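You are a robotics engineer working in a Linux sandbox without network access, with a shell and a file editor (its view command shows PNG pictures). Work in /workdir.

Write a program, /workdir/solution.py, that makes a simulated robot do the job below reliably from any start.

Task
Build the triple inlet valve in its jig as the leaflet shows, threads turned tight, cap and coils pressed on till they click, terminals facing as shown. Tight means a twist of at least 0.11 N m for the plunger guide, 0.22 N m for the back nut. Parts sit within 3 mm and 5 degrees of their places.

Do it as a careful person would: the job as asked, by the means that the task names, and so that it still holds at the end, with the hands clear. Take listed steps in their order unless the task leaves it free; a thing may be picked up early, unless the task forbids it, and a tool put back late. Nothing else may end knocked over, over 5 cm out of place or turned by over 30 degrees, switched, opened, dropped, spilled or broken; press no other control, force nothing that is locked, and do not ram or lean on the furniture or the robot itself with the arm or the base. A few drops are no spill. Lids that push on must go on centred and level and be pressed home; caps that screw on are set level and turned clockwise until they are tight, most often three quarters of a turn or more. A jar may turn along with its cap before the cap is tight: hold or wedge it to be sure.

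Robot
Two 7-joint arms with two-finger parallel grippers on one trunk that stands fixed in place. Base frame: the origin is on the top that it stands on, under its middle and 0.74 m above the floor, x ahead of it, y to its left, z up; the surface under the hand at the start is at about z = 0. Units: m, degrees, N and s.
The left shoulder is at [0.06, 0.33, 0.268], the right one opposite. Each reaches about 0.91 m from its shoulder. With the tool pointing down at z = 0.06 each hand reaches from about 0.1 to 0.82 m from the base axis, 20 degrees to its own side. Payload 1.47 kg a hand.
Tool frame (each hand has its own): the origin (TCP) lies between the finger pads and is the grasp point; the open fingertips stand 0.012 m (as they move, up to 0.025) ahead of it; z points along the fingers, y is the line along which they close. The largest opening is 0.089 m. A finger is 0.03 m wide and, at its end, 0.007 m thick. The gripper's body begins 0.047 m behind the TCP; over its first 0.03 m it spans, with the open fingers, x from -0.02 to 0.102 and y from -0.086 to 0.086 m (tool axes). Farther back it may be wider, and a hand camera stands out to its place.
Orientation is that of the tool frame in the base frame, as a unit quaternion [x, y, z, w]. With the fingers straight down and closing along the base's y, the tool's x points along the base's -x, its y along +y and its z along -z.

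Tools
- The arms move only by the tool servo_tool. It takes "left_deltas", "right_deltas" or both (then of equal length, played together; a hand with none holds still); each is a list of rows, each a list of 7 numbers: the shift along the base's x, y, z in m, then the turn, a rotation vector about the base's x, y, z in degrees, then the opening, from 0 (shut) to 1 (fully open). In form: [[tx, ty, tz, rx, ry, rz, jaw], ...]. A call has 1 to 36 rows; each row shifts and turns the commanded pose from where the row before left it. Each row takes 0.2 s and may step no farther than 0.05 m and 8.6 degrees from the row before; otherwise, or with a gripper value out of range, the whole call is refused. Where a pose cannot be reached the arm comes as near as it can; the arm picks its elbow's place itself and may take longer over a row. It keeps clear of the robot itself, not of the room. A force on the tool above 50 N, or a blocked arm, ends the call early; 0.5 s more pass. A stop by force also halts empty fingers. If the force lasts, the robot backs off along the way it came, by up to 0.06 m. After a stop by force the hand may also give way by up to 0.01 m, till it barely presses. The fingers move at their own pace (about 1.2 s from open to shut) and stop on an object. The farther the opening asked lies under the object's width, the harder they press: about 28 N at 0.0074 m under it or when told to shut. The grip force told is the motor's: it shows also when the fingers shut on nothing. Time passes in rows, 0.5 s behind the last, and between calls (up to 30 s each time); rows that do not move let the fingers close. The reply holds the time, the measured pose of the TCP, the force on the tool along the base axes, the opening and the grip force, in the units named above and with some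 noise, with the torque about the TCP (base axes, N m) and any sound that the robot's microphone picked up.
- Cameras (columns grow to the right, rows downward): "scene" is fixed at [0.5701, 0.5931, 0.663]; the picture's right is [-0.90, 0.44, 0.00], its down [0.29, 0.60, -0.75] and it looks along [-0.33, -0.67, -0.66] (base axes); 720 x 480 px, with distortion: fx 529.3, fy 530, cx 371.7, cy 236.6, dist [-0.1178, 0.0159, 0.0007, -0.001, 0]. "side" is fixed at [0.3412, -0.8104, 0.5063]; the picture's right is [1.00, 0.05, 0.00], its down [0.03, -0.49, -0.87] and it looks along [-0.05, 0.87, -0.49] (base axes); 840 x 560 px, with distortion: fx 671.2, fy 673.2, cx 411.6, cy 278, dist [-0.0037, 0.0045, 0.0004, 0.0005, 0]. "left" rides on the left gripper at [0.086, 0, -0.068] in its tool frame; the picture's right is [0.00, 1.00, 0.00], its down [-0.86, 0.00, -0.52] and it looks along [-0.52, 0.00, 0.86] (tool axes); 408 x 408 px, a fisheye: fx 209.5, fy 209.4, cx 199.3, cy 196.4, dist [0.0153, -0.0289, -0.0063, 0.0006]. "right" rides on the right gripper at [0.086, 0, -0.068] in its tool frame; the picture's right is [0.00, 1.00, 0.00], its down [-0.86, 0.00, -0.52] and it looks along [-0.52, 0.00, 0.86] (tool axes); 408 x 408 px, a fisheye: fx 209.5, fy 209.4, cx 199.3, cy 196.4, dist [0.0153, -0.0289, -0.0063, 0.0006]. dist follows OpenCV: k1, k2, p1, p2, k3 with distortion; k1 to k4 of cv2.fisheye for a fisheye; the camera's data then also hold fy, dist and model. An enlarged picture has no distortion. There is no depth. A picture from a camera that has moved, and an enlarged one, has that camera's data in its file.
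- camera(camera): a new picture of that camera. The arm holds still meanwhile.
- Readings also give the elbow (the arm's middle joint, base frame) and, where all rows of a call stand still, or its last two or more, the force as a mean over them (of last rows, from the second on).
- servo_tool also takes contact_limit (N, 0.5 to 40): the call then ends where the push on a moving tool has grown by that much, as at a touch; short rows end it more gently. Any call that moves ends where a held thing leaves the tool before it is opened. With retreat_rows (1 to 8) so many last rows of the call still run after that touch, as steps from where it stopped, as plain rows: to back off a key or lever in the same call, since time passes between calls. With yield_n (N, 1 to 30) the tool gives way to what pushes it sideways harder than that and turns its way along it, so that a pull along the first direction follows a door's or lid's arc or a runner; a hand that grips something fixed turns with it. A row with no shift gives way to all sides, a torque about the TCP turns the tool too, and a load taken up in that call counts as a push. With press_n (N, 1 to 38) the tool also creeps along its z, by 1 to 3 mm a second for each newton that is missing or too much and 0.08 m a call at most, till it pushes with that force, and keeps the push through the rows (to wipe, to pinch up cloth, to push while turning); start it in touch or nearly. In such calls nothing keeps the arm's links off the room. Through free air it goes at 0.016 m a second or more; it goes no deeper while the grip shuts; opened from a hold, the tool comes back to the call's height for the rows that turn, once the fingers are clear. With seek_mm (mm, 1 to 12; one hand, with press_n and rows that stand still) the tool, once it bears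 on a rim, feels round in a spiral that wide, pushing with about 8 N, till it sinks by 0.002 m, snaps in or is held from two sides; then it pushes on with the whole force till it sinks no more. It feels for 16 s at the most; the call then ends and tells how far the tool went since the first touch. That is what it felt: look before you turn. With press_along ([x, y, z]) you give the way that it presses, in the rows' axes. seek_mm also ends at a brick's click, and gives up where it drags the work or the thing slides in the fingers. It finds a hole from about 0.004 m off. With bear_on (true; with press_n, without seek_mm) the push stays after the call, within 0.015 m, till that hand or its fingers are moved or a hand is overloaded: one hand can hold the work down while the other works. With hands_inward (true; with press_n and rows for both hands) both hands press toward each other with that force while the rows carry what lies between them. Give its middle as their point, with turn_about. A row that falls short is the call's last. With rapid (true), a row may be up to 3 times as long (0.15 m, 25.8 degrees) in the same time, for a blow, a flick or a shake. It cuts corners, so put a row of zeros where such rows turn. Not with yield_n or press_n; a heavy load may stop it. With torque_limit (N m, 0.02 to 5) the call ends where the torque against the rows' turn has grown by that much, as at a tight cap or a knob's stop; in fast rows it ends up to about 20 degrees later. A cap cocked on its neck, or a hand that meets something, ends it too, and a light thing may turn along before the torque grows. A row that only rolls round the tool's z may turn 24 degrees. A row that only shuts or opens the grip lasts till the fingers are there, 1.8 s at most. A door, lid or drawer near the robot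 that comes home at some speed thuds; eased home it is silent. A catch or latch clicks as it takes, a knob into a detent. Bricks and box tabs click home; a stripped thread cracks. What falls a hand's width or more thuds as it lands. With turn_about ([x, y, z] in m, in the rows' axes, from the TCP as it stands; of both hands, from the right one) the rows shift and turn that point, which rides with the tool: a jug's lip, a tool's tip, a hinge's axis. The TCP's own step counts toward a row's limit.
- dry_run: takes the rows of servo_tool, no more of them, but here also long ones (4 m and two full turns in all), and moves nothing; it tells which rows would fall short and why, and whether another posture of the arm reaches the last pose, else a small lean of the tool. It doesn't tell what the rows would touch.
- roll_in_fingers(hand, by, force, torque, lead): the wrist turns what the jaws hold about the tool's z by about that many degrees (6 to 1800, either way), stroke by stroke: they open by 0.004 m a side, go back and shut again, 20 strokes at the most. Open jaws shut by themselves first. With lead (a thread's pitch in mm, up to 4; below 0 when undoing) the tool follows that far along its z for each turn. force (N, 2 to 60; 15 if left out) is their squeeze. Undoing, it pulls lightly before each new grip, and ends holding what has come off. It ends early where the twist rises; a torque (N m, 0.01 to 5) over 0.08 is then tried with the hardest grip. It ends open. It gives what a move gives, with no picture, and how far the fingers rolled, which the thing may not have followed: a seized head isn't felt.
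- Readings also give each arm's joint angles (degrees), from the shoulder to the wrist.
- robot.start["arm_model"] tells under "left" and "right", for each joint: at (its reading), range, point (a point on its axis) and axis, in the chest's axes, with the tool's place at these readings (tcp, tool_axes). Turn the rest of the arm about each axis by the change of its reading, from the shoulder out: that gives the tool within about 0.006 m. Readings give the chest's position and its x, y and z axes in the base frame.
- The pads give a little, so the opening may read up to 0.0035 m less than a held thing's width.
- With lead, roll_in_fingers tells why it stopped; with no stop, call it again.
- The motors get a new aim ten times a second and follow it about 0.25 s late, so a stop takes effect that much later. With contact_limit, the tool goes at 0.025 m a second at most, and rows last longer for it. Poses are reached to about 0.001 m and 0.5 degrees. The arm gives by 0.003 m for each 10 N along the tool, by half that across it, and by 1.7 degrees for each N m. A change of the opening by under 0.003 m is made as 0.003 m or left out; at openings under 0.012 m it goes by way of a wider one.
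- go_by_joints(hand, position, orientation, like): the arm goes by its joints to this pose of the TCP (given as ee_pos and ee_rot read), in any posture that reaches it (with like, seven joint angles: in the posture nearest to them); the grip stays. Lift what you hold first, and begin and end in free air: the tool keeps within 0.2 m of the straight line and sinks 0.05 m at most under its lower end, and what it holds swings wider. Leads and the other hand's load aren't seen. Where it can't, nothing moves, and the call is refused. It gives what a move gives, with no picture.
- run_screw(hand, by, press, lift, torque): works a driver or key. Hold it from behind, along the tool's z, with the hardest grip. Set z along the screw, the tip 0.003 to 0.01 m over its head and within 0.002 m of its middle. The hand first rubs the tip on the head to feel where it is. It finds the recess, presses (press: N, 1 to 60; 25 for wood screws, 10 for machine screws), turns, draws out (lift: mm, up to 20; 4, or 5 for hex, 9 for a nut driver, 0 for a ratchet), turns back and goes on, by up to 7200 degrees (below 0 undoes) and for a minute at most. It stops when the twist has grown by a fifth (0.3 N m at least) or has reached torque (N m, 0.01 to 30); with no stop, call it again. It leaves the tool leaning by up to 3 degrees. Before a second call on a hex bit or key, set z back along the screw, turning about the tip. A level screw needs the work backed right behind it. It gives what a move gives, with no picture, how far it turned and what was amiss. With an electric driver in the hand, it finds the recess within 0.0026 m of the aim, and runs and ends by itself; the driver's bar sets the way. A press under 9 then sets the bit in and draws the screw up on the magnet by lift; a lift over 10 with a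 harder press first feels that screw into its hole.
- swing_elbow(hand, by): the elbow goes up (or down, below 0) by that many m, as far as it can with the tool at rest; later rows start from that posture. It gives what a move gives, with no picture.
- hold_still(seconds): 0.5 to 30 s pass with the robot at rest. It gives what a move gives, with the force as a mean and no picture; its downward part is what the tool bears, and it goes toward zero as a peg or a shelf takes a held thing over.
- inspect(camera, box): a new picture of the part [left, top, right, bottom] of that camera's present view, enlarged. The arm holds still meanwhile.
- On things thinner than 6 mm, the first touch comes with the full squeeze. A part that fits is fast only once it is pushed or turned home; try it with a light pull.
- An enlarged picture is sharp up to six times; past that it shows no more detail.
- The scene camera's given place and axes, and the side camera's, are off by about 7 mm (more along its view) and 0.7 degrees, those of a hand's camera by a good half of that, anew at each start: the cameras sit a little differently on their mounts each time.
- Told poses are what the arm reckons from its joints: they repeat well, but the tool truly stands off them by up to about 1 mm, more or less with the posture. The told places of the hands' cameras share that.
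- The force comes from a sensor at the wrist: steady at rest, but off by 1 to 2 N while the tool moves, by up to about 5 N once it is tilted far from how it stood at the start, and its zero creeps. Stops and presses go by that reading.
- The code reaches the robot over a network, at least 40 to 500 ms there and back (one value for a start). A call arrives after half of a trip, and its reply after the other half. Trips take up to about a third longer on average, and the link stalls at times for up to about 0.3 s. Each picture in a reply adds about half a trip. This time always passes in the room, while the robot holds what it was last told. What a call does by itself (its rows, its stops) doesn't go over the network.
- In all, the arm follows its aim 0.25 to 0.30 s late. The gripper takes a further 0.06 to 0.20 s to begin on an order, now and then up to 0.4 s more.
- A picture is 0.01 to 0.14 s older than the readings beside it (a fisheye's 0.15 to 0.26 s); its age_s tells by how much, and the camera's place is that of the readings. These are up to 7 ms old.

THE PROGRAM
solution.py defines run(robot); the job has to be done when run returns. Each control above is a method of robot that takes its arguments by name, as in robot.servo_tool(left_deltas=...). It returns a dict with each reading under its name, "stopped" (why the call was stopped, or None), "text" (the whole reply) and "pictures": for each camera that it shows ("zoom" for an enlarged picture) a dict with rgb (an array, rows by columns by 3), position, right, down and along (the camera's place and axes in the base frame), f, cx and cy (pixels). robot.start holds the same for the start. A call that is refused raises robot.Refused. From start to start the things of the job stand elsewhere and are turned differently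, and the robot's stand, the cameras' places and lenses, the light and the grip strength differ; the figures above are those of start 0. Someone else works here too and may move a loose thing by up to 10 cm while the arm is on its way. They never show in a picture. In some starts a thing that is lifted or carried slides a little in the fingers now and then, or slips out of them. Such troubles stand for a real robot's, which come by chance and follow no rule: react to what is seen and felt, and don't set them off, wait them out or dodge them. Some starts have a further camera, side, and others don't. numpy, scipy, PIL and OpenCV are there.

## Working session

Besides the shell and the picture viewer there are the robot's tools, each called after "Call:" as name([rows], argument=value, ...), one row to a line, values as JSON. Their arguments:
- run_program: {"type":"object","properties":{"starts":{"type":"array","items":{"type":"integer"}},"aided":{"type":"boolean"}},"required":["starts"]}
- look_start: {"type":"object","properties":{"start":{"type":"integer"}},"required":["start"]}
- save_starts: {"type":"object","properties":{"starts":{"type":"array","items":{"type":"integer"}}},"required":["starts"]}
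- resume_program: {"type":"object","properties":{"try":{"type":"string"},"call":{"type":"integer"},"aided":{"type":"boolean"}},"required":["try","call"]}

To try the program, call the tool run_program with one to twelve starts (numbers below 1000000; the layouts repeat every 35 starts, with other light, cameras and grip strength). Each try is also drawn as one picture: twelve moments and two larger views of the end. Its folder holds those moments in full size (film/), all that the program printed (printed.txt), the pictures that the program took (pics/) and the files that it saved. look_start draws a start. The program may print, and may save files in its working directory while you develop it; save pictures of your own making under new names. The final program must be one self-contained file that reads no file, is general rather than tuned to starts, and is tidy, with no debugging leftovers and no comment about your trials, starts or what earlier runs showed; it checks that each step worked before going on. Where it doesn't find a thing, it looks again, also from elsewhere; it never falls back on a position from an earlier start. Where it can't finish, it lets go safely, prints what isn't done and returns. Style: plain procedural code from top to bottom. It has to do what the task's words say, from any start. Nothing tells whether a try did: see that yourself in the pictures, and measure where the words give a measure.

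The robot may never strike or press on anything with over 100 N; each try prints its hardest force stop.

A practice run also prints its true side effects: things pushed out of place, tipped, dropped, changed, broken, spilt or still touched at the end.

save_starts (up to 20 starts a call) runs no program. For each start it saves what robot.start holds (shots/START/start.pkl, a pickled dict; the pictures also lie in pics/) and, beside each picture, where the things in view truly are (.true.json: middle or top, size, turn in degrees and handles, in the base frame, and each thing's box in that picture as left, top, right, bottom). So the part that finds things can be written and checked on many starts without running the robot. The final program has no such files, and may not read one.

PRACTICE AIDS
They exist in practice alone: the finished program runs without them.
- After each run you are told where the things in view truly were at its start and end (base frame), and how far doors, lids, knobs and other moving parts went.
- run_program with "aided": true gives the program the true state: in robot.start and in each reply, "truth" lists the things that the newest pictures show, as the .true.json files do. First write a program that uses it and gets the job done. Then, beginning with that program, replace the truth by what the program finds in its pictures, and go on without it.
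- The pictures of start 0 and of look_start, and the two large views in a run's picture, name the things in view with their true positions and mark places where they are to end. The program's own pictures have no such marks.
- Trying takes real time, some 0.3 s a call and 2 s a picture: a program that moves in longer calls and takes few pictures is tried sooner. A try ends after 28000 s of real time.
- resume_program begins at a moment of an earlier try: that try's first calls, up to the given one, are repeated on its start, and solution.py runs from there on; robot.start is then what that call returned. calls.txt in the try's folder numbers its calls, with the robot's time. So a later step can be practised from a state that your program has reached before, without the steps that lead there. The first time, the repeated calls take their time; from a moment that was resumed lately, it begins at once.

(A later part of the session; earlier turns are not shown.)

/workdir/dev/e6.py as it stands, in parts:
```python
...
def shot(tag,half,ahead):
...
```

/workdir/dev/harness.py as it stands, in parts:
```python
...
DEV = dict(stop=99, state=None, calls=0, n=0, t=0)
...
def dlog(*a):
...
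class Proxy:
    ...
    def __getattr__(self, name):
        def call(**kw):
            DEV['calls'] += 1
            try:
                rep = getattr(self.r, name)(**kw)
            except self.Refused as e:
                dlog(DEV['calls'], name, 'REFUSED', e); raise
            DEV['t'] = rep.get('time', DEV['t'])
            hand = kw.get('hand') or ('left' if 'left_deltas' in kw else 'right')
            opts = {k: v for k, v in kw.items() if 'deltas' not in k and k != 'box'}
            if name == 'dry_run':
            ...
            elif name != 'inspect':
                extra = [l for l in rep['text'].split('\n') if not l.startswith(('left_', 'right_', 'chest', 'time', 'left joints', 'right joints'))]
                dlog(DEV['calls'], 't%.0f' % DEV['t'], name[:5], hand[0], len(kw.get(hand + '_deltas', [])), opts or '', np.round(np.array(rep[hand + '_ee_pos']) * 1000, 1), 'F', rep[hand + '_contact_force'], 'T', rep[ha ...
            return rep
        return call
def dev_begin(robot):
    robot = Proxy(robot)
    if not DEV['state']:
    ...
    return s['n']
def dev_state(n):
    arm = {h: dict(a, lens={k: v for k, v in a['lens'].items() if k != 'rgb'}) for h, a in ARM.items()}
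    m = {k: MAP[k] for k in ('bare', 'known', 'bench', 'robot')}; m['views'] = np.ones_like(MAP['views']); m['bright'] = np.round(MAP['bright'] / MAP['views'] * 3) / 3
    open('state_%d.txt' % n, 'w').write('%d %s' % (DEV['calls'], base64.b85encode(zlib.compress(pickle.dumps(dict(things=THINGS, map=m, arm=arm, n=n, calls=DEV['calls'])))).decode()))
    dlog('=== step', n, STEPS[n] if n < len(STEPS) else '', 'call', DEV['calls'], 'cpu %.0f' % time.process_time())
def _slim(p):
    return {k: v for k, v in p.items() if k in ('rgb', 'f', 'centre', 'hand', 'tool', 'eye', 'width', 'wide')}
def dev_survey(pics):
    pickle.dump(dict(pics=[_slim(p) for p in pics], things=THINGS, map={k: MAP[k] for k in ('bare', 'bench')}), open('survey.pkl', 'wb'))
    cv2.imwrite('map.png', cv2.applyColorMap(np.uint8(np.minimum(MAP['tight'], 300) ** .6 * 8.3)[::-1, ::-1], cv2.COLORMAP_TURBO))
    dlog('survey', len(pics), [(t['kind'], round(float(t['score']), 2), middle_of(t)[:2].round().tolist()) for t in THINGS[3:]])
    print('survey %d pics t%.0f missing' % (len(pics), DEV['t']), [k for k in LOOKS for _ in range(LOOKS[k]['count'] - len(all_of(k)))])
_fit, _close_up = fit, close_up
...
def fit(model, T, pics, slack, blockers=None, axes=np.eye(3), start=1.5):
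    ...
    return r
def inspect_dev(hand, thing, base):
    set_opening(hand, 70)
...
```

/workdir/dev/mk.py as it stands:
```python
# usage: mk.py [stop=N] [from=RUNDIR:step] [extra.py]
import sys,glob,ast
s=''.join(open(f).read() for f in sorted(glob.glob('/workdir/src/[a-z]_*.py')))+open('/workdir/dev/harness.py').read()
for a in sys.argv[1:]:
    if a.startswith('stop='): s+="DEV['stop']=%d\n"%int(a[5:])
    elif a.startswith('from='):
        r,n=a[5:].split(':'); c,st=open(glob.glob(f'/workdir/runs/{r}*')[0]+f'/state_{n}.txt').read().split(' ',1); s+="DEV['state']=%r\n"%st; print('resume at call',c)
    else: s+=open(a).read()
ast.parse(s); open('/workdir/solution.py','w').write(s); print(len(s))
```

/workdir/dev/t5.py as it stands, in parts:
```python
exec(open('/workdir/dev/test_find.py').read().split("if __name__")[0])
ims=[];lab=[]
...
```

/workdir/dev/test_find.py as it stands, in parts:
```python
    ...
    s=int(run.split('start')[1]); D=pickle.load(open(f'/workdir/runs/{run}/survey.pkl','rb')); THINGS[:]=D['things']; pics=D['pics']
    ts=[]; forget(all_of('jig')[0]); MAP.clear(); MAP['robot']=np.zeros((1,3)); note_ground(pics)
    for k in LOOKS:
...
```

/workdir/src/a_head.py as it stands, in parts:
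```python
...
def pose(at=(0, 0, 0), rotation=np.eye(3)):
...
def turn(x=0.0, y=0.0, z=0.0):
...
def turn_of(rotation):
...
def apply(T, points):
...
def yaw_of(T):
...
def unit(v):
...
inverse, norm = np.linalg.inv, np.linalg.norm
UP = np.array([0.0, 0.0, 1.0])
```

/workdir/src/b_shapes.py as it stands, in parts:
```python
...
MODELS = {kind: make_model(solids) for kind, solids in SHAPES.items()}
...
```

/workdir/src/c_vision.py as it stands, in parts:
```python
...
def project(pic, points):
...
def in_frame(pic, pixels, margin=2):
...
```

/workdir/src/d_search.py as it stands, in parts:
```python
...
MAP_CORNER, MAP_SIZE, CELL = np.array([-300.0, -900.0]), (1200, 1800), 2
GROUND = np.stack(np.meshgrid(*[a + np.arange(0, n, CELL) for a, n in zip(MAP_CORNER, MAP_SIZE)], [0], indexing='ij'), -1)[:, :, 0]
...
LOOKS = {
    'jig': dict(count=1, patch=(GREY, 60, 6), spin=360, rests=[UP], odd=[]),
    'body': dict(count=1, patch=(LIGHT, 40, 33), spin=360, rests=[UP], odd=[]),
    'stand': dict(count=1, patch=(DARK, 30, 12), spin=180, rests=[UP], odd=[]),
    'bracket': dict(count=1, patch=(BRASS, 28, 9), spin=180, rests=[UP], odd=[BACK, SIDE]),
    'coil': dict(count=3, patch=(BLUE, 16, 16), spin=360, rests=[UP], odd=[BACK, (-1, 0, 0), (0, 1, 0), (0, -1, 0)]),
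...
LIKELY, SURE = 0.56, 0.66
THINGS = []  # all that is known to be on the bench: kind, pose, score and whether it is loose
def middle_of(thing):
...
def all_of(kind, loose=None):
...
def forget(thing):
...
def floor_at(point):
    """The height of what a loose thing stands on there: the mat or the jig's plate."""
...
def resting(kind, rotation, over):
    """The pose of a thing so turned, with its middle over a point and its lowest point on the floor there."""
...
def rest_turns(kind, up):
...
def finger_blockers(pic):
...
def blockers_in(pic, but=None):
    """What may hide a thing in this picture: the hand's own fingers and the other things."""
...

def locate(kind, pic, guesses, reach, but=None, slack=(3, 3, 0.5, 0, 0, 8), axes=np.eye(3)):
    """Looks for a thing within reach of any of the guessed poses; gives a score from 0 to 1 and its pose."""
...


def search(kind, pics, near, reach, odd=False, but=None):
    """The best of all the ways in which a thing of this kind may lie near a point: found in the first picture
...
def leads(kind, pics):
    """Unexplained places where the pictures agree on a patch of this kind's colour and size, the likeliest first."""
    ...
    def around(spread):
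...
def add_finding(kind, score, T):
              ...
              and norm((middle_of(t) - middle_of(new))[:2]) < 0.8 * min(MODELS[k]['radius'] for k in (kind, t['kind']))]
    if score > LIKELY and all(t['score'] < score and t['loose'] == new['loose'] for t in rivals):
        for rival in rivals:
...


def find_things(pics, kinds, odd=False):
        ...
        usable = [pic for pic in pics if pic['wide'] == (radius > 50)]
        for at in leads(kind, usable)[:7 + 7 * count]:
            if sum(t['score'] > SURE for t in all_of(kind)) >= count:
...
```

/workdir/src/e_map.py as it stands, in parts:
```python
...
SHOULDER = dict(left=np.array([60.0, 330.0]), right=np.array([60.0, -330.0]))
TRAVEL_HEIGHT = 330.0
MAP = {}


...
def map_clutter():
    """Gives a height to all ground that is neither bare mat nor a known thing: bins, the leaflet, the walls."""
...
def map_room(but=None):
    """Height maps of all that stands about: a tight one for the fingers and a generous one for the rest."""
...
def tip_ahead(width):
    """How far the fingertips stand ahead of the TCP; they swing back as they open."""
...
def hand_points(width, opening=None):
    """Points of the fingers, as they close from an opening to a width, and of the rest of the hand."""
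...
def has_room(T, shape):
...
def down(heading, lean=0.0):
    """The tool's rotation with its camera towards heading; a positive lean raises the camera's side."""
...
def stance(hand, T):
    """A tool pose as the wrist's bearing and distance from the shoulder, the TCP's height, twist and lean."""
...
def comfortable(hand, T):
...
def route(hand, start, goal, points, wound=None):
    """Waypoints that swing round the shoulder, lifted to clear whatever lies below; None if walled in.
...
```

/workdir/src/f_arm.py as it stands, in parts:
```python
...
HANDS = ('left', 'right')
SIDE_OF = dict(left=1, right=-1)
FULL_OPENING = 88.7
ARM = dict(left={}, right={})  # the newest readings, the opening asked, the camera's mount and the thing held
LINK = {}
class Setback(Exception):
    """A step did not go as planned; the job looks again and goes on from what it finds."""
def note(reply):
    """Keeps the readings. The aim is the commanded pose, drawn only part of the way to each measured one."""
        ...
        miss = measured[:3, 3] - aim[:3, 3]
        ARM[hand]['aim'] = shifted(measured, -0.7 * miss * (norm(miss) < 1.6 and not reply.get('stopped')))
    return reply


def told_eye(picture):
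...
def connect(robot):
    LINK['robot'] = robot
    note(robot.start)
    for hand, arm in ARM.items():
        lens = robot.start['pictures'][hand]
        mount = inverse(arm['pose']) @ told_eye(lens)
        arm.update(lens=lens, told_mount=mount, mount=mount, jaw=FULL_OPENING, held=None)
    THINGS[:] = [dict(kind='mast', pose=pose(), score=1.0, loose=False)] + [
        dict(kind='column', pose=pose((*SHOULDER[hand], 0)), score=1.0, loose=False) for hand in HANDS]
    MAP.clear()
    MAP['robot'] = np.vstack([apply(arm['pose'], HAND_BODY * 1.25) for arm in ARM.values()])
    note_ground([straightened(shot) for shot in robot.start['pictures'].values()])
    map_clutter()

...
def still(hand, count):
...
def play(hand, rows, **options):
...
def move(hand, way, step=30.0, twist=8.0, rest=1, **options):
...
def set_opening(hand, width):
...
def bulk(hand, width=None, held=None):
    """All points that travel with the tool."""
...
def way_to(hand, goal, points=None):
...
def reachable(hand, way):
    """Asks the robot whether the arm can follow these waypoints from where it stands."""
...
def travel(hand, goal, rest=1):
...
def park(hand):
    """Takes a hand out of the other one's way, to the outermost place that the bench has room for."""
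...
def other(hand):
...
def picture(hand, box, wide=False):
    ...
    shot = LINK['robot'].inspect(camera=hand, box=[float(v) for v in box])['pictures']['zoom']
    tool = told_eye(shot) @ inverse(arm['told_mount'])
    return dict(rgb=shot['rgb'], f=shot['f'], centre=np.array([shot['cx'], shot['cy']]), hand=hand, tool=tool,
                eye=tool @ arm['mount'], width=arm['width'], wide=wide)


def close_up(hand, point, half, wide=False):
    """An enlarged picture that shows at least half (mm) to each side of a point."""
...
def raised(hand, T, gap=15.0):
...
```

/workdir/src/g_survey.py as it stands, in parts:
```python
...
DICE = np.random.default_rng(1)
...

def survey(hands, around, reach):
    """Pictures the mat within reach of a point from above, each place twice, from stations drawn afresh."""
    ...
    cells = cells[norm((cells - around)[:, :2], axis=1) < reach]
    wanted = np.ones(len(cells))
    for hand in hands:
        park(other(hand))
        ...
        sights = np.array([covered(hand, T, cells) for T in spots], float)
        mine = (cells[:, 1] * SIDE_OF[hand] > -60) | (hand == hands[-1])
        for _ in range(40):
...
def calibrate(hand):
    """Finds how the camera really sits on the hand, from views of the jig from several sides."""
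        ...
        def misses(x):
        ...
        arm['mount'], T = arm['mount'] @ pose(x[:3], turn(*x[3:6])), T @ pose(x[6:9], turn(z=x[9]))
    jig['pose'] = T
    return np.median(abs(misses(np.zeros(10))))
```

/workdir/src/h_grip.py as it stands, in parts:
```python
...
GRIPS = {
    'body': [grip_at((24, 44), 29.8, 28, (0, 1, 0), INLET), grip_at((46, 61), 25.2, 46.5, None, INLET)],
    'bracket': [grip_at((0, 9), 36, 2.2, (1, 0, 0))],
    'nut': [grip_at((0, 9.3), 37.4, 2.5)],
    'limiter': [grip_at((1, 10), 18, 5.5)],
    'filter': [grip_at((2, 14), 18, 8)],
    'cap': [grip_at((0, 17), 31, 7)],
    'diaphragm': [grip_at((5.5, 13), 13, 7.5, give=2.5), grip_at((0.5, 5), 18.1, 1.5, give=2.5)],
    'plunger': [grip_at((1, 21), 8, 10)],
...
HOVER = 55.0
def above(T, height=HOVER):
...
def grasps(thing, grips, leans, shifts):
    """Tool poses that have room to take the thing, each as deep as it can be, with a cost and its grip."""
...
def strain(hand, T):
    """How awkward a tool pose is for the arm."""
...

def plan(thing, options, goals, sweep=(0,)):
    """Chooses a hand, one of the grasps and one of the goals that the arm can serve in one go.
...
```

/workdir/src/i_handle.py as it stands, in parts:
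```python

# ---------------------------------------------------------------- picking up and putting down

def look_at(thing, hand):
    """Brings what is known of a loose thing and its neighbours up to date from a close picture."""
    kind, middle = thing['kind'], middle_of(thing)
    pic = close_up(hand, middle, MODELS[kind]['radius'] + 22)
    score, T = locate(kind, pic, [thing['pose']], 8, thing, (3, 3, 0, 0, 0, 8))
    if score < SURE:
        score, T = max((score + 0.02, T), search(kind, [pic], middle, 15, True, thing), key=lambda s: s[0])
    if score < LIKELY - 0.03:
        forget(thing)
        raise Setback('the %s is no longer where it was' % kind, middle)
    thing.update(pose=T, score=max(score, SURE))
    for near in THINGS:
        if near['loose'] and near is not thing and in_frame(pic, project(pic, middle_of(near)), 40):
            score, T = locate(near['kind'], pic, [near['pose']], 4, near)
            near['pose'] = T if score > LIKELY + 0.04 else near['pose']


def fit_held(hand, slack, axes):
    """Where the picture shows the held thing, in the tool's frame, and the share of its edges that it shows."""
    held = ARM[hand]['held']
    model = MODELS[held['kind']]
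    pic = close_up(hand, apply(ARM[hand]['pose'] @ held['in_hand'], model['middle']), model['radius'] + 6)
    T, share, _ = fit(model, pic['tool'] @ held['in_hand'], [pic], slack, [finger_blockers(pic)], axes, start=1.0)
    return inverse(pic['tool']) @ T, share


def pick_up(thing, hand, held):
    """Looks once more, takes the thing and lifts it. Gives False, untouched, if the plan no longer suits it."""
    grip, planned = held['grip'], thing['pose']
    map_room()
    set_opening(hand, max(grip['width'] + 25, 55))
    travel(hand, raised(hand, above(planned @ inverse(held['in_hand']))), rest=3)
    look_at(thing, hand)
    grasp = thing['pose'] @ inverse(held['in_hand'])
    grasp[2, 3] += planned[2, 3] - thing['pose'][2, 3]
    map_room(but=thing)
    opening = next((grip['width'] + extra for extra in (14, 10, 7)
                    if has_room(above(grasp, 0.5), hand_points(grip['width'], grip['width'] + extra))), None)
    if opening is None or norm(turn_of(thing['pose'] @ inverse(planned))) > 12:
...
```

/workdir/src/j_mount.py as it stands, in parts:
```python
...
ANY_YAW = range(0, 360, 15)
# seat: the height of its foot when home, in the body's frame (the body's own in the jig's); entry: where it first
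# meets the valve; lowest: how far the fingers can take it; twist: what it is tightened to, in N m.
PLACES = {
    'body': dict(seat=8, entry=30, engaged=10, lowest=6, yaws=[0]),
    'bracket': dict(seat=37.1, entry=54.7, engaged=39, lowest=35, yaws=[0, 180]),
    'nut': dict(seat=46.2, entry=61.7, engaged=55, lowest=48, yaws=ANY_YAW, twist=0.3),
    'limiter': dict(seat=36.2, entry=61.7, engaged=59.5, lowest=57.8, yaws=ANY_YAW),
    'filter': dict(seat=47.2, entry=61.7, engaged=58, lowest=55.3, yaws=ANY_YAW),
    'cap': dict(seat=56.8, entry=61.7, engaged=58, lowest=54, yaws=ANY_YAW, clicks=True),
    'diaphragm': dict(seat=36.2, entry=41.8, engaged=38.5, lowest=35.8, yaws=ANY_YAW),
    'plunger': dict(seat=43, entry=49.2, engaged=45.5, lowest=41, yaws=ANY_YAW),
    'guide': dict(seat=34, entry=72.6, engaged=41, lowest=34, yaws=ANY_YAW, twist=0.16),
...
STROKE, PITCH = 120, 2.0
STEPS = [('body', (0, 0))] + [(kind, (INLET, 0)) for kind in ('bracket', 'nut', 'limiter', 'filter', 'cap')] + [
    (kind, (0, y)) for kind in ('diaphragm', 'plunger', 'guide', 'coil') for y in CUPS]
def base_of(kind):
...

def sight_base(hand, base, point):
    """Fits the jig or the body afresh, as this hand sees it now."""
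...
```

View /workdir/dev/a.png

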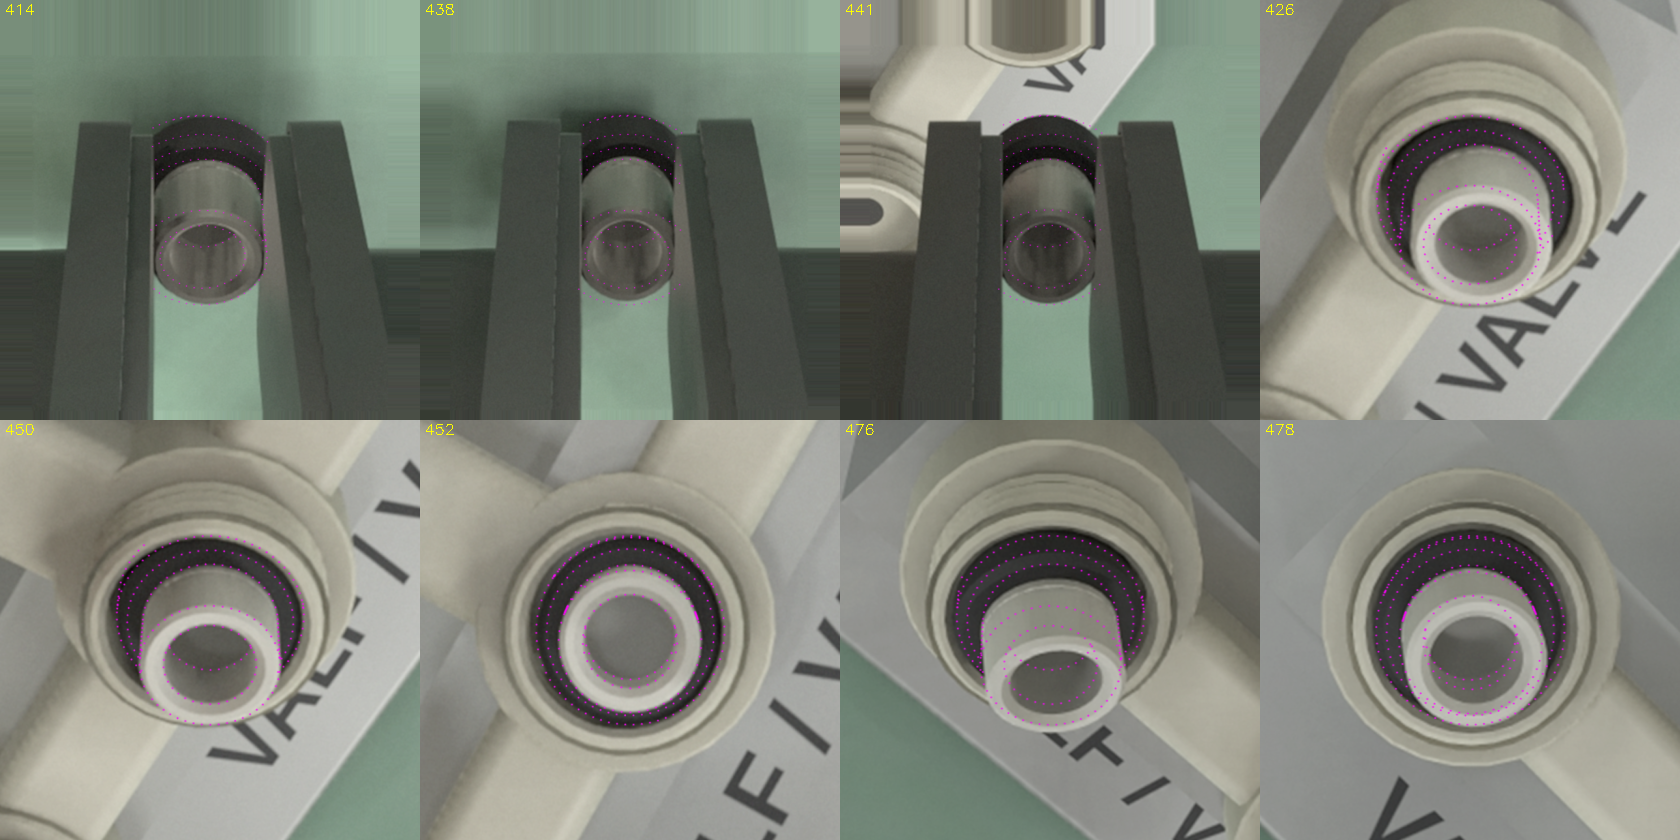

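```bash
cd /workdir; python3 - <<'E'
def sub(p,*pairs):
    s=open(p).read()
    for a,b in pairs:
        assert s.count(a)==1,(p,a,s.count(a))
        s=s.replace(a,b)
    open(p,'w').write(s)
sub('src/f_arm.py',
("""        mount = inverse(arm['pose']) @ told_eye(lens)
        arm.update(lens=lens, told_mount=mount, mount=mount, jaw=FULL_OPENING, held=None)
""","""        arm.update(lens=lens, mount=inverse(arm['pose']) @ told_eye(lens), calibrated=False, jaw=FULL_OPENING, held=None)
"""),
("""    tool = told_eye(shot) @ inverse(arm['told_mount'])
    return dict(rgb=shot['rgb'], f=shot['f'], centre=np.array([shot['cx'], shot['cy']]), hand=hand, tool=tool,
                eye=tool @ arm['mount'], width=arm['width'], wide=wide)
""","""    return dict(rgb=shot['rgb'], f=shot['f'], centre=np.array([shot['cx'], shot['cy']]), hand=hand, tool=arm['pose'],
                eye=arm['pose'] @ arm['mount'], width=arm['width'], wide=wide)
"""),
("    LINK['robot'] = robot\n","    LINK.update(robot=robot, clicked=False)\n"),
("""not reply.get('stopped')))
    return reply""","""not reply.get('stopped')))
    LINK['clicked'] |= any(sound in str(reply.get('heard')) for sound in ('snap', 'click'))
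    return reply"""),
("    MAP.clear()\n","    MAP.clear()\n    MAP.update(lost=[], taken=[], empty=[])\n"),
)
sub('src/e_map.py',
("MAP = {}\n","MAP = {}  # charts of the bench, and lists of places: where things got lost, not to be used, and looked at in vain\n"))
sub('src/d_search.py',
("    if score > LIKELY and all(t['score']","    refuted = any(k == kind and norm(at - middle_of(new)) < 12 for k, at in MAP['empty'])\n    if score > (SURE if refuted else LIKELY) and all(t['score']"),
("leads(kind, usable)[:7 + 7 * count]","leads(kind, usable)[:(7 + 7 * count) * (1 + odd)]"),
)
sub('src/g_survey.py',
("""    jig['pose'] = T
    return np.median(abs(misses(np.zeros(10))))
""","""    if np.median(abs(misses(np.zeros(10)))) > 0.5:
        raise Setback('the %s camera does not make out the jig' % hand)
    jig['pose'], arm['calibrated'] = T, True
"""),
("def survey(hands, around, reach):","def survey(around, reach):"),
("    wanted = np.ones(len(cells))\n","    wanted, hands = np.ones(len(cells)), HANDS if around[1] >= 0 else HANDS[::-1]\n"),
("(cells[:, 1] * SIDE_OF[hand] > -60) | (hand == hands[-1])","(cells[:, 1] * SIDE_OF[hand] > -60) | (hand == hands[-1] or reach < 300)"),
)
s=open('src/h_grip.py').read(); a=s.index('def plan(')
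s=s[:a].replace("give=2.5","give=3")+'''def endings(hand, held, goals, sweep=(0,)):
    """The goals that this hold can serve and the tool's pose at each, the easiest first.
    The hand must have room there when it is turned by each angle of sweep."""
    width, found = held['grip']['width'], []
    shape = hand_points(width + 4, width + (18 if len(sweep) > 1 else 4))
    for k, goal in enumerate(goals):
        end = goal @ inverse(held['in_hand'])
        turned = [end @ pose((0, 0, 0), turn(z=angle)) for angle in sweep]
        if abs(end[2, 1]) < 0.1 and end[2, 2] < -0.6 and all(comfortable(hand, E) and has_room(E, shape) for E in turned):
            found.append((strain(hand, end) + 2 * k / len(goals) * (norm((goals[0] - goals[-1])[:, 3]) > 10), goal, end))
    return [(goal, end) for _, goal, end in sorted(found, key=lambda e: e[0])]


def plan(thing, options, goals, sweep=(0,)):
    """Chooses a hand, one of the grasps and one of the goals that the arm can serve in one go."""
    picks = [(cost + strain(hand, T) + ((norm(goals[0][:2, 3] - SHOULDER[hand]) - 400) / 200) ** 2, hand, T, grip)
             for cost, T, grip in options for hand in HANDS if comfortable(hand, T)]
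    refused = dict(left=[], right=[])

    def hopeful(hand, T):
        near = [(abs(stance(hand, T) - s) < (8, 20, 50, 40, 12)).all() for s in refused[hand]]
        return len(near) < 30 and not any(near)

    def allowed(hand, way, T):
        if way and reachable(hand, way):
            return True
        refused[hand].append(stance(hand, T))
        return False

    for _, hand, T, grip in sorted(picks, key=lambda p: p[0]):
        held = dict(kind=thing['kind'], in_hand=inverse(T) @ thing['pose'], grip=grip)
        ends = hopeful(hand, T) and [(goal, end) for goal, end in endings(hand, held, goals, sweep) if hopeful(hand, end)]
        way = ends and way_to(hand, above(T))
        if way:
            park(other(hand))
            way += [T, above(T)]
            for goal, end in ends if allowed(hand, way, T) else []:
                onward = hopeful(hand, end) and route(hand, above(T), above(end), bulk(hand, grip['width'], held))
                if onward and allowed(hand, way + onward + [end], end):
                    return hand, held, goal
    return None


def free_spots(near):
    """Places on the mat with room all round, the handiest first."""
    ground, jig = GROUND[::2, ::2], all_of('jig')[0]['pose'][:3, 3]
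    free = MAP['tight'][::2 * CELL, ::2 * CELL] < 1
    for point in MAP['taken']:
        free &= norm((ground - point)[..., :2], axis=-1) > 20
    room = ndimage.distance_transform_edt(free) * 2 * CELL
    handy = np.min([abs(norm(ground[..., :2] - s, axis=-1) - 380) for s in SHOULDER.values()], 0)
    merit = np.minimum(room, 85) - 0.1 * handy - 0.05 * norm(ground - near, axis=-1) - 0.08 * norm(ground - jig, axis=-1)
    peaks = (merit == ndimage.maximum_filter(merit, 25)) & (room > 40) & (ground[..., 0] > 120)
    return ground[peaks][np.argsort(-merit[peaks])[:6]]
'''
open('src/h_grip.py','w').write(s)
open('src/i_handle.py','w').write('''

# ---------------------------------------------------------------- picking up and putting down

def look_at(thing, hand):
    """Brings what is known of a loose thing and its neighbours up to date from a close picture."""
    kind, middle = thing['kind'], middle_of(thing)
    pic = close_up(hand, middle, MODELS[kind]['radius'] + 22)
    score, T = locate(kind, pic, [thing['pose']], 8, thing)
    if score < SURE:
        score, T = max((score + 0.02, T), search(kind, [pic], middle, 15, True, thing), key=lambda s: s[0])
    if score < LIKELY - 0.03:
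        forget(thing)
        MAP['lost'].append(middle)
        MAP['empty'].append((kind, middle))
        raise Setback('the %s is not where it was seen' % kind)
    thing.update(pose=T, score=max(score, SURE + 0.01))
    for near in THINGS:
        if near['loose'] and near is not thing and in_frame(pic, project(pic, middle_of(near)), 40):
            score, T = locate(near['kind'], pic, [near['pose']], 4, near)
            near['pose'] = T if score > LIKELY + 0.04 else near['pose']


def fit_held(hand, slack, axes):
    """Where the picture shows the held thing, in the tool's frame, and the share of its edges that it shows."""
    held = ARM[hand]['held']
    model, expected = MODELS[held['kind']], ARM[hand]['pose'] @ held['in_hand']
    pic = close_up(hand, apply(expected, model['middle']), model['radius'] + 8)
    T, share, _ = fit(model, expected, [pic], slack, [finger_blockers(pic)], axes, start=1.0)
    return inverse(pic['tool']) @ T, share


def grips_it(hand):
    arm = ARM[hand]
    return arm['grip'] > 0.8 and -5 < arm['width'] - arm['held']['grip']['width'] < 2.5


def pick_up(thing, hand, held):
    """Looks once more, takes the thing and lifts it. Gives False, untouched, if the plan no longer suits it."""
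    arm, grip, planned = ARM[hand], held['grip'], thing['pose']
    map_room()
    set_opening(hand, max(grip['width'] + 25, 55))
    travel(hand, raised(hand, above(planned @ inverse(held['in_hand']))), rest=3)
    look_at(thing, hand)
    grasp = thing['pose'] @ inverse(held['in_hand'])
    map_room(but=thing)
    opening = next((grip['width'] + extra for extra in (14, 10, 7)
                    if has_room(above(grasp, 0.5), hand_points(grip['width'], grip['width'] + extra))), None)
    if opening is None or norm(turn_of(thing['pose'] @ inverse(planned))) > 12:
        return False
    set_opening(hand, opening)
    move(hand, [above(grasp, 25)])
    if move(hand, [grasp], step=5, contact_limit=5)['stopped'] and arm['pose'][2, 3] > grasp[2, 3] + 1.5:
        forget(thing)
        MAP['lost'].append(grasp[:3, 3])
        raise Setback('the fingers met something on their way to the %s' % thing['kind'])
    set_opening(hand, grip['width'] - grip['give'])
    forget(thing)
    arm['held'] = held
    held['in_hand'] = inverse(arm['pose']) @ thing['pose']
    held['in_hand'][1, 3] -= apply(held['in_hand'], grip['line']).mean(0)[1]
    if not grips_it(hand):
        raise Setback('the fingers did not close on the %s' % thing['kind'])
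    yaw_slack = 3 if LOOKS[thing['kind']]['spin'] or abs(planned[2, 2]) < 0.9 else 0
    held['in_hand'], held['share'] = fit_held(hand, (1.5, 1.5, 0, 0, 0, yaw_slack), np.eye(3))
    if move(hand, [above(arm['pose'])], step=15, rest=0)['stopped'] or not grips_it(hand):
        raise Setback('the %s did not come up' % thing['kind'])
    map_room()
    return True


def has_slid(hand):
    """Compares the held thing's place in the fingers with where it was, and notes the new one if it has moved."""
    held, axes = ARM[hand]['held'], ARM[hand]['pose'][:3, :3]
    if not grips_it(hand):
        raise Setback('the %s slipped out of the fingers' % held['kind'])
    now, share = fit_held(hand, (2, 0.3, 0.3, 0, 3, 0), axes)
    corners = MODELS[held['kind']]['rough']
    slid = norm(apply(now, corners) - apply(held['in_hand'], corners), axis=1).mean() > 0.9 or share < 0.7 * held['share']
    if slid:
        held['in_hand'] = fit_held(hand, (4, 0.3, 4, 0, 10, 0), axes)[0]
    return slid


def let_go(hand, at):
    """Opens the fingers, notes the thing in this pose and draws the hand up."""
    arm = ARM[hand]
    held, arm['held'] = arm['held'], None
    thing = dict(kind=held['kind'], pose=at, score=1.0, loose=True)
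    THINGS.append(thing)
    set_opening(hand, held['grip']['width'] + 6)
    move(hand, [above(arm['pose'])], step=15, rest=0)
    map_room()
    return thing


def put_down(hand, goal):
    """Sets the held thing on the mat in this pose."""
    held = ARM[hand]['held']
    travel(hand, above(goal @ inverse(held['in_hand']), 30), rest=3)
    has_slid(hand)
    end = goal @ inverse(held['in_hand'])
    move(hand, [above(end, 15)])
    move(hand, [above(end, -2.5)], step=4, contact_limit=3)
    if ARM[hand]['pose'][2, 3] > end[2, 3] + 6:
        MAP['taken'].append(goal[:3, 3])
        raise Setback('something lies where the %s was to stand' % held['kind'])
    return let_go(hand, goal)


def rest_goals(kind, up, near):
    """Poses on free mat with this side up. What lies on its side gets its foot turned away from the nearer arm."""
    tipped, goals = rest_turns(kind, up)[0], []
    for spot in free_spots(near):
        outward = unit(min((spot[:2] - s for s in SHOULDER.values()), key=norm))
        turns = [turn(z=yaw) @ tipped for yaw in np.arange(0, 360, 20) + DICE.uniform(0, 20)]
        goals += [resting(kind, R, spot) for R in turns if abs(up[2]) > 0.9 or R[:2, 2] @ outward < -0.3]
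    return goals


def shift_plan(thing):
    """A move that brings a thing nearer to being mountable: stands it up if it can, or else takes it into the open."""
    kind, up = thing['kind'], thing['pose'][2, :3]
    map_room(but=thing)
    options = grasps(thing, GRIPS[kind], (0, 15, -15, 30, -30, 45, 52, 60), (0, 5, -5, 10, -10))
    rests = [np.array(r, float) for r in LOOKS[kind]['rests'] + LOOKS[kind]['odd'] if r[2] > up[2] + 0.5]
    for rest in sorted(rests, key=lambda r: -r[2]) + [up]:
        if rest is up:
            MAP['taken'].append(middle_of(thing))
        goals = rest_goals(kind, rest, middle_of(thing))
        chosen = goals and plan(thing, options, goals)
        if chosen:
            return chosen
    return None


def shift(thing):
    """Moves the thing, or else a neighbour that keeps the hands from it; gives the thing as it then lies."""
    def gap(t):
        return norm(middle_of(t) - middle_of(thing)) - MODELS[t['kind']]['radius']

    for mover in sorted((t for t in THINGS if t['loose'] and gap(t) < 90), key=lambda t: (t is not thing, gap(t)))[:3]:
        chosen = shift_plan(mover)
        if chosen:
            hand, held, goal = chosen
            moved = put_down(hand, goal) if pick_up(mover, hand, held) else mover
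            return moved if mover is thing else thing
    raise Setback('no hand can get at the %s' % thing['kind'])


def fetch(thing, goals, sweep):
    """Ends holding the thing in its mounting grip; gives the hand and the goal that it can serve."""
    for _ in range(6):
        map_room(but=thing)
        options = grasps(thing, GRIPS[thing['kind']][:1], [0], [0, 5, -5]) if thing['pose'][2, 2] > 0.98 else []
        hand, held, goal = plan(thing, options, goals, sweep) or (None, None, None)
        if hand is None:
            thing = shift(thing)
        elif pick_up(thing, hand, held):
            return hand, goal
    raise Setback('the %s could not be brought into a good grip' % thing['kind'])


def set_aside(hand):
    """Puts the held thing down on free mat, on the side that is nearest to how it hangs."""
    held = ARM[hand]['held']
    now, looks = ARM[hand]['pose'] @ held['in_hand'], LOOKS[held['kind']]
    for up in sorted(np.array(looks['rests'] + looks['odd'], float), key=lambda r: -r @ now[2, :3]):
        for goal, end in endings(hand, held, rest_goals(held['kind'], up, now[:3, 3]))[:12]:
            way = way_to(hand, above(end, 30))
            if way and reachable(hand, way + [end]):
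                return put_down(hand, goal)
    raise Setback('there is no place to put the %s down' % held['kind'])


def free_hands():
    """After a setback: draws the hands up, notes where a thing got lost and puts down what is still held."""
    for hand, arm in ARM.items():
        play(hand, still(hand, 2))
        if arm['held'] and not grips_it(hand):
            MAP['lost'].append(arm['pose'][:3, 3])
            set_opening(hand, max(arm['width'], arm['held']['grip']['width']) + 6)
            arm['held'] = None
        if arm['pose'][2, 3] < 150:
            move(hand, [above(arm['pose'])], step=10, rest=0)
        map_room()
        if arm['held']:
            set_aside(hand)
''')
sub('src/d_search.py',("slack=(3, 3, 0.5, 0, 0, 8)","slack=(3, 3, 0, 0, 0, 8)"))
s=open('src/j_mount.py').read(); a=s.index('def sight_base(')
s=s[:a].replace("""# seat: the height of its foot when home, in the body's frame (the body's own in the jig's); entry: where it first
# meets the valve; lowest: how far the fingers can take it; twist: what it is tightened to, in N m.""","""# Heights of a part's foot in the body's frame (the body's own in the jig's). seat: when home; entry: where it first
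# meets the valve; engaged: under which it has found its way in; lowest: how far the fingers take it.
# twist: what it is tightened to, in N m; soft: it bears only a light push.""").replace("lowest=35.8, yaws=ANY_YAW)","lowest=35.8, yaws=ANY_YAW, soft=True)").replace("'plunger': dict(seat=43, entry=49.2, engaged=45.5, lowest=41, yaws=ANY_YAW)","'plunger': dict(seat=42.7, entry=49.2, engaged=45.5, lowest=42, yaws=ANY_YAW, soft=True)")+'''def sight_base(hand, base, spot):
    """Fits the jig or the body afresh, as this hand sees it now; gives the frame of the spot on it."""
    pic, held = close_up(hand, apply(base['pose'], (*spot, 36)), 95 if base['kind'] == 'jig' else 55), ARM[hand]['held']
    hidden = blockers_in(pic, base) + ([(MODELS[held['kind']], pic['tool'] @ held['in_hand'])] if held else [])
    T, share, _ = fit(MODELS[base['kind']], base['pose'], [pic], (1.5, 1.5, 0, 0, 0, 0.3), [hidden], start=1.0)
    if share < 0.25:
        raise Setback('the %s cannot be made out' % base['kind'])
    for thing in THINGS:
        if thing is not base and thing['kind'] in PLACES and not thing['loose']:
            thing['pose'] = T @ inverse(base['pose']) @ thing['pose']
    base['pose'] = T
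    return T @ pose((*spot, 0))


def over(axis, height, width, rotation):
    """The tool pose on an axis that has its fingertips at this height."""
    return pose(axis[:3, 3] + UP * (height + tip_ahead(width)), rotation)


def lower_onto(hand, base, spot, facing):
    """Carries the held part over its place and lowers it till it is engaged; gives its axis and its foot's height."""
    arm, held = ARM[hand], ARM[hand]['held']
    place = PLACES[held['kind']]

    def tool_at(height):
        return base['pose'] @ pose((*spot, height), facing) @ inverse(held['in_hand'])

    def foot():
        return (inverse(base['pose']) @ arm['pose'] @ held['in_hand'])[2, 3]

    travel(hand, tool_at(place['entry'] + 35), rest=3)
    if has_slid(hand):
        if tool_at(0)[2, 2] > -0.97:
            raise Setback('the %s has turned in the fingers' % held['kind'])
        move(hand, [tool_at(place['entry'] + 35)], rest=3)
    axis = sight_base(hand, base, spot)
    move(hand, [tool_at(place['entry'] + 12)], step=15)
    move(hand, [tool_at(place['entry'] + 3)], step=5)
    LINK['clicked'] = False
    move(hand, [tool_at(place['lowest'])], step=3, contact_limit=3 if 'soft' in place else 4)
    if foot() > place['engaged'] and grips_it(hand):
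        play(hand, still(hand, 3), press_n=4 if 'soft' in place else 9, seek_mm=3, press_along=[0, 0, -1])
    if foot() > place['engaged'] + 3 * ('clicks' in place) or not grips_it(hand):
        raise Setback('the %s did not go into its place' % held['kind'])
    return axis, foot()


def screw_down(hand, kind, axis, height, rotation):
    """Turns the part on this axis clockwise in short strokes, until it takes the twist that it is to have."""
    place, grip = PLACES[kind], GRIPS[kind][0]
    set_opening(hand, grip['width'] + 10)
    for _ in range(20):
        move(hand, [over(axis, height + grip['tip'], grip['width'], turn(z=STROKE / 2) @ rotation)], step=12, twist=20, rest=0)
        reply = note(LINK['robot'].roll_in_fingers(hand=hand, by=STROKE, force=25, torque=place['twist'], lead=PITCH))
        if 'torque asked' in reply['text']:
            return True
        height = max(height - PITCH * STROKE / 360, place['seat'])
    return False


def press_till_click(hand):
    for force in (12, 20, 30):
        if not LINK['clicked']:
            play(hand, still(hand, 8), press_n=force, press_along=[0, 0, -1])
    return LINK['clicked']


def press_on_top(hand, kind, axis, height, rotation):
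    """Pushes a part down with the fingertips; on a coil they stand astride the guide."""
    top, width = height + MODELS[kind]['rough'][:, 2].max(), 17 if kind == 'coil' else 0
    set_opening(hand, width)
    move(hand, [over(axis, top + 20, width, rotation)])
    move(hand, [over(axis, top + 7, width, rotation)], step=7)
    move(hand, [over(axis, top - 4, width, rotation)], step=2, contact_limit=3)
    if 'clicks' in PLACES[kind]:
        press_till_click(hand)


def sight_seat(hand, thing, base, spot, rotation):
    """Draws the hand up and tells how far over its seat the thing stands; a thing that is not there counts as lost."""
    kind, place, grip = thing['kind'], PLACES[thing['kind']], GRIPS[thing['kind']][0]
    move(hand, [above(ARM[hand]['pose'], 25)], step=12, rest=0)
    grip_point = apply(thing['pose'], (grip['line'][0, 0], 0, 0))
    move(hand, [over(pose(grip_point), max(place['lowest'] - place['seat'], 0) + grip['tip'] + HOVER, 0, rotation)], twist=20, rest=0)
    set_opening(hand, 70)
    sight_base(hand, base, spot)
    pic = close_up(hand, middle_of(thing), MODELS[kind]['radius'] + 15)
    score, T = max((locate(kind, pic, [above(thing['pose'], rise)], 0, thing, (0.4, 0.4, 3, 0, 0, 4)) for rise in (0, 3, 6, 10)),
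                   key=lambda s: s[0])
    if score < 0.45:
        forget(thing)
        MAP['lost'].append(middle_of(thing))
        raise Setback('the %s is not in its place' % kind)
    return T[2, 3] - thing['pose'][2, 3]


def mount(thing, spot):
    """Puts a part in its place, makes it fast in the way that it needs, and looks whether it is home."""
    kind = thing['kind']
    place, base = PLACES[kind], base_of(kind)
    goals = [base['pose'] @ pose((*spot, max(place['seat'], place['lowest'])), turn(z=yaw)) for yaw in place['yaws']]
    hand, goal = fetch(thing, goals, range(-STROKE // 2, STROKE // 2 + 1, 30) if 'twist' in place else (0,))
    facing = (inverse(base['pose']) @ goal)[:3, :3]
    axis, height = lower_onto(hand, base, spot, facing)
    rotation, fast = down(yaw_of(ARM[hand]['pose'])), True
    if 'clicks' in place:
        fast = press_till_click(hand)
    if 'twist' in place:
        fast = screw_down(hand, kind, axis, height, rotation)
    thing = let_go(hand, axis @ pose((0, 0, place['seat']), facing))
    thing['loose'] = False
    if kind == 'diaphragm':
        press_on_top(hand, kind, axis, place['seat'], rotation)
    for again in range(3):
        rise = sight_seat(hand, thing, base, spot, rotation)
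        if rise < 2.2 and (fast or again and 'clicks' in place):
            return
        if 'twist' in place:
            fast = screw_down(hand, kind, axis, place['seat'] + max(rise, 0), rotation)
        elif 'clicks' in place or kind == 'diaphragm':
            press_on_top(hand, kind, axis, place['seat'] + rise, rotation)
        else:
            break
    move(hand, [above(ARM[hand]['pose'])], step=12, rest=0)
    thing.update(pose=above(thing['pose'], rise), loose='twist' not in place and 'clicks' not in place)
    raise Setback('the %s does not go home' % kind)
'''
open('src/j_mount.py','w').write(s)
open('src/z_run.py','w').write('''

# ---------------------------------------------------------------- the job

WHOLE_BENCH = (np.array([250.0, 0, 0]), 1000)


def missing():
    return [kind for kind in LOOKS if kind != 'stand' and len(all_of(kind)) < LOOKS[kind]['count']]


def look_round():
    """Finds the jig, sets the cameras right on it, and then finds all the rest."""
    for hand in HANDS:
        move(hand, [above(ARM[hand]['pose'], TRAVEL_HEIGHT - ARM[hand]['pose'][2, 3])], rest=0)
    pics = survey(*WHOLE_BENCH)
    find_things(pics, ['jig', 'body'])
    if not all_of('jig'):
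        raise Setback('the jig is not to be seen')
    map_clutter()
    for hand in HANDS[::-1]:
        calibrate(hand)
    for pic in pics:
        pic['eye'] = pic['tool'] @ ARM[pic['hand']]['mount']
    for body in all_of('body'):
        forget(body)
    find_things(pics, list(LOOKS)[1:])
    map_clutter()
    if missing():
        look_again(*WHOLE_BENCH)


def look_again(around, reach):
    find_things(survey(around, reach), missing(), odd=True)
    map_clutter()


def next_part(kind):
    """A loose part of this kind, the least troublesome and nearest one; it looks again for what has gone astray."""
    while MAP['lost'] and missing():
        look_again(MAP['lost'].pop() * (1, 1, 0), 170)
    MAP['lost'].clear()
    if not all_of(kind, loose=True) and kind in missing():
        look_again(*WHOLE_BENCH)
    if not all_of(kind, loose=True):
        raise Setback('no loose %s is to be found' % kind)
    thing = min(all_of(kind, loose=True), key=lambda t: (t.get('tries', 0), norm(middle_of(t) - base_of(kind)['pose'][:3, 3])))
    thing['tries'] = thing.get('tries', 0) + 1
    return thing


def take_step(kind, spot):
    if not all(arm['calibrated'] for arm in ARM.values()):
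        look_round()
    for thing in [t for t in THINGS if t['loose'] and floor_at(middle_of(t)) and kind == 'body' != t['kind'] and 'tries' not in t]:
        thing['tries'] = 0
        shift(thing)
    mount(next_part(kind), spot)


def run(robot):
    connect(robot)
    steps, setbacks = list(STEPS), 0
    while steps and setbacks < 8:
        try:
            if setbacks:
                free_hands()
            take_step(*steps[0])
            steps, setbacks = steps[1:], 0
        except (Setback, robot.Refused) as trouble:
            setbacks += 1
            print('Setback with the %s: %s.' % (steps[0][0], trouble))
    for _ in range(3):
        try:
            free_hands()
            for hand in HANDS:
                park(hand)
            break
        except (Setback, robot.Refused) as trouble:
            print('Setback in clearing the hands: %s.' % trouble)
    print('Not done: %s.' % ', '.join(kind for kind, _ in steps) if steps else 'The valve is built.')
''')
s=open('dev/harness.py').read()
a=s.index('def dev_begin'); b=s.index('def dev_state')
s=s[:a]+'''_connect,_take_step,_find_things,_run,_sight_seat,_lower_onto,_has_slid,_locate,_print=connect,take_step,find_things,run,sight_seat,lower_onto,has_slid,locate,print
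ALL=list(STEPS)
def print(*a,**k):
    dlog('PRINT',*a); _print('t%.0f c%d'%(DEV['t'],DEV['calls']),*a,**k)
def connect(robot):
    robot = Proxy(robot)
    if not DEV['state']:
        return _connect(robot)
    s = pickle.loads(zlib.decompress(base64.b85decode(DEV['state'])))
    LINK.update(robot=robot,clicked=False); THINGS[:] = s['things']; MAP.update(s['map']); DEV['calls'] = s['calls']
    for h in HANDS: ARM[h].update(s['arm'][h])
    map_clutter(); STEPS[:]=ALL[s['n']:DEV['stop']]
def run(robot):
    STEPS[:]=ALL[:DEV['stop']]
    _run(robot)
    import resource; dlog('END t%.0f cpu %.0f mem %.0f'%(DEV['t'],time.process_time(),resource.getrusage(0).ru_maxrss/1000))
def take_step(kind,spot):
    n=ALL.index((kind,spot))
    if ARM['left']['calibrated'] and DEV.get('saved')!=n: dev_state(n); DEV['saved']=n
    _take_step(kind,spot)
def find_things(pics,kinds,odd=False):
    _find_things(pics,kinds,odd)
    if kinds!=['jig','body']: dev_survey(pics,kinds)
def locate(*a,**k):
    r=_locate(*a,**k); DEV.setdefault('scores',[]).append(r[0])
    if 'call' in a[1] and not a[1]['wide']: dlog('   locate',a[0],'%.2f'%r[0])
    return r
def sight_seat(hand,thing,*a):
    DEV['scores']=[]; r=_sight_seat(hand,thing,*a); dlog('SEAT',thing['kind'],hand,'rise %.1f score %.2f'%(r,max(DEV['scores']))); return r
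def lower_onto(hand,*a):
    k=ARM[hand]['held']['kind']; r=_lower_onto(hand,*a); dlog('LOWER',k,hand,'foot %.1f'%r[1]); return r
def has_slid(hand):
    b=ARM[hand]['held']['in_hand']; r=_has_slid(hand)
    if r: n=ARM[hand]['held']['in_hand']; m=MODELS[ARM[hand]['held']['kind']]['middle']; dlog('SLID',ARM[hand]['held']['kind'],(apply(n,m)-apply(b,m)).round(1),turn_of(n@inverse(b)).round(1))
    return r
'''+s[b:]
s=s.replace("('bare', 'known', 'bench', 'robot')","('bare', 'known', 'bench', 'robot', 'lost', 'taken', 'empty')").replace("STEPS[n] if n < len(STEPS) else ''","ALL[n]")
s=s.replace("def dev_survey(pics):","def dev_survey(pics,kinds):\n    DEV['n']+=1").replace("open('survey.pkl', 'wb'))","open('survey%s.pkl'%(DEV['n'] if DEV['n']>1 else ''), 'wb'))")
s=s.replace("    print('survey %d pics t%.0f missing' % (len(pics), DEV['t']), [k for k in LOOKS for _ in range(LOOKS[k]['count'] - len(all_of(k)))])","    print('survey %d pics' % len(pics), kinds if len(kinds)<9 else '', 'missing', missing())")
s=s[:s.index('def inspect_dev')]
s=s.replace("' '.join(extra)[:420])","' '.join(extra)[:300], 'HEARD %r' % rep['heard'] if 'heard' in rep else '')")
open('dev/harness.py','w').write(s)
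sub('dev/test_find.py',("MAP['robot']=np.zeros((1,3));","MAP.update(robot=np.zeros((1,3)),empty=[]);"))
E
cat > dev/rep.sh <<'E'
# usage: rep.sh RUN  -> short report per start
for d in /workdir/runs/$1*; do echo "== $(basename $d) $(grep -E '^END' $d/log.txt)"; grep -E '^(SEAT|LOWER|SLID|PRINT)|seek_mm' $d/log.txt | sed -E 's/^[0-9]+ t[0-9]+ .*seek_mm.*/seek/; s/^LOWER (....)[a-z]* (.)[a-z]* foot/\1 \2/; s/^SEAT [a-z]* [a-z]* rise (.*) score 0(.*)/(\1 \2)/' | tr '\n' ' ' | cut -c1-${2:-1500}; echo; done
E
grep -n "def over" src/*.py; python3 dev/mk.py
```

```text
src/c_vision.py:42:    def over(value, start, full):
src/j_mount.py:44:def over(axis, height, width, rotation):
80150
```

```bash
cd /workdir; python3 - <<'E'
import re
p='src/j_mount.py'; s=open(p).read()
s=re.sub(r'\bover\((axis|pose)',r'tips_at(\1',s)
a=s.index("    move(hand, [above(ARM[hand]['pose'], 25)], step=12, rest=0)"); b=s.index("    set_opening(hand, 70)")
s=s[:a]+'''    gripped = thing['pose'] @ pose((grip['line'][0, 0], 0, max(place['lowest'] - place['seat'], 0)))
    lookout = tips_at(gripped, grip['tip'] + HOVER, 0, rotation)
    move(hand, [above(ARM[hand]['pose'], lookout[2, 3] - ARM[hand]['pose'][2, 3]), lookout], step=15, twist=20)
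'''+s[b:]
open(p,'w').write(s)
E
python3 dev/mk.py
```

```text
80178
```

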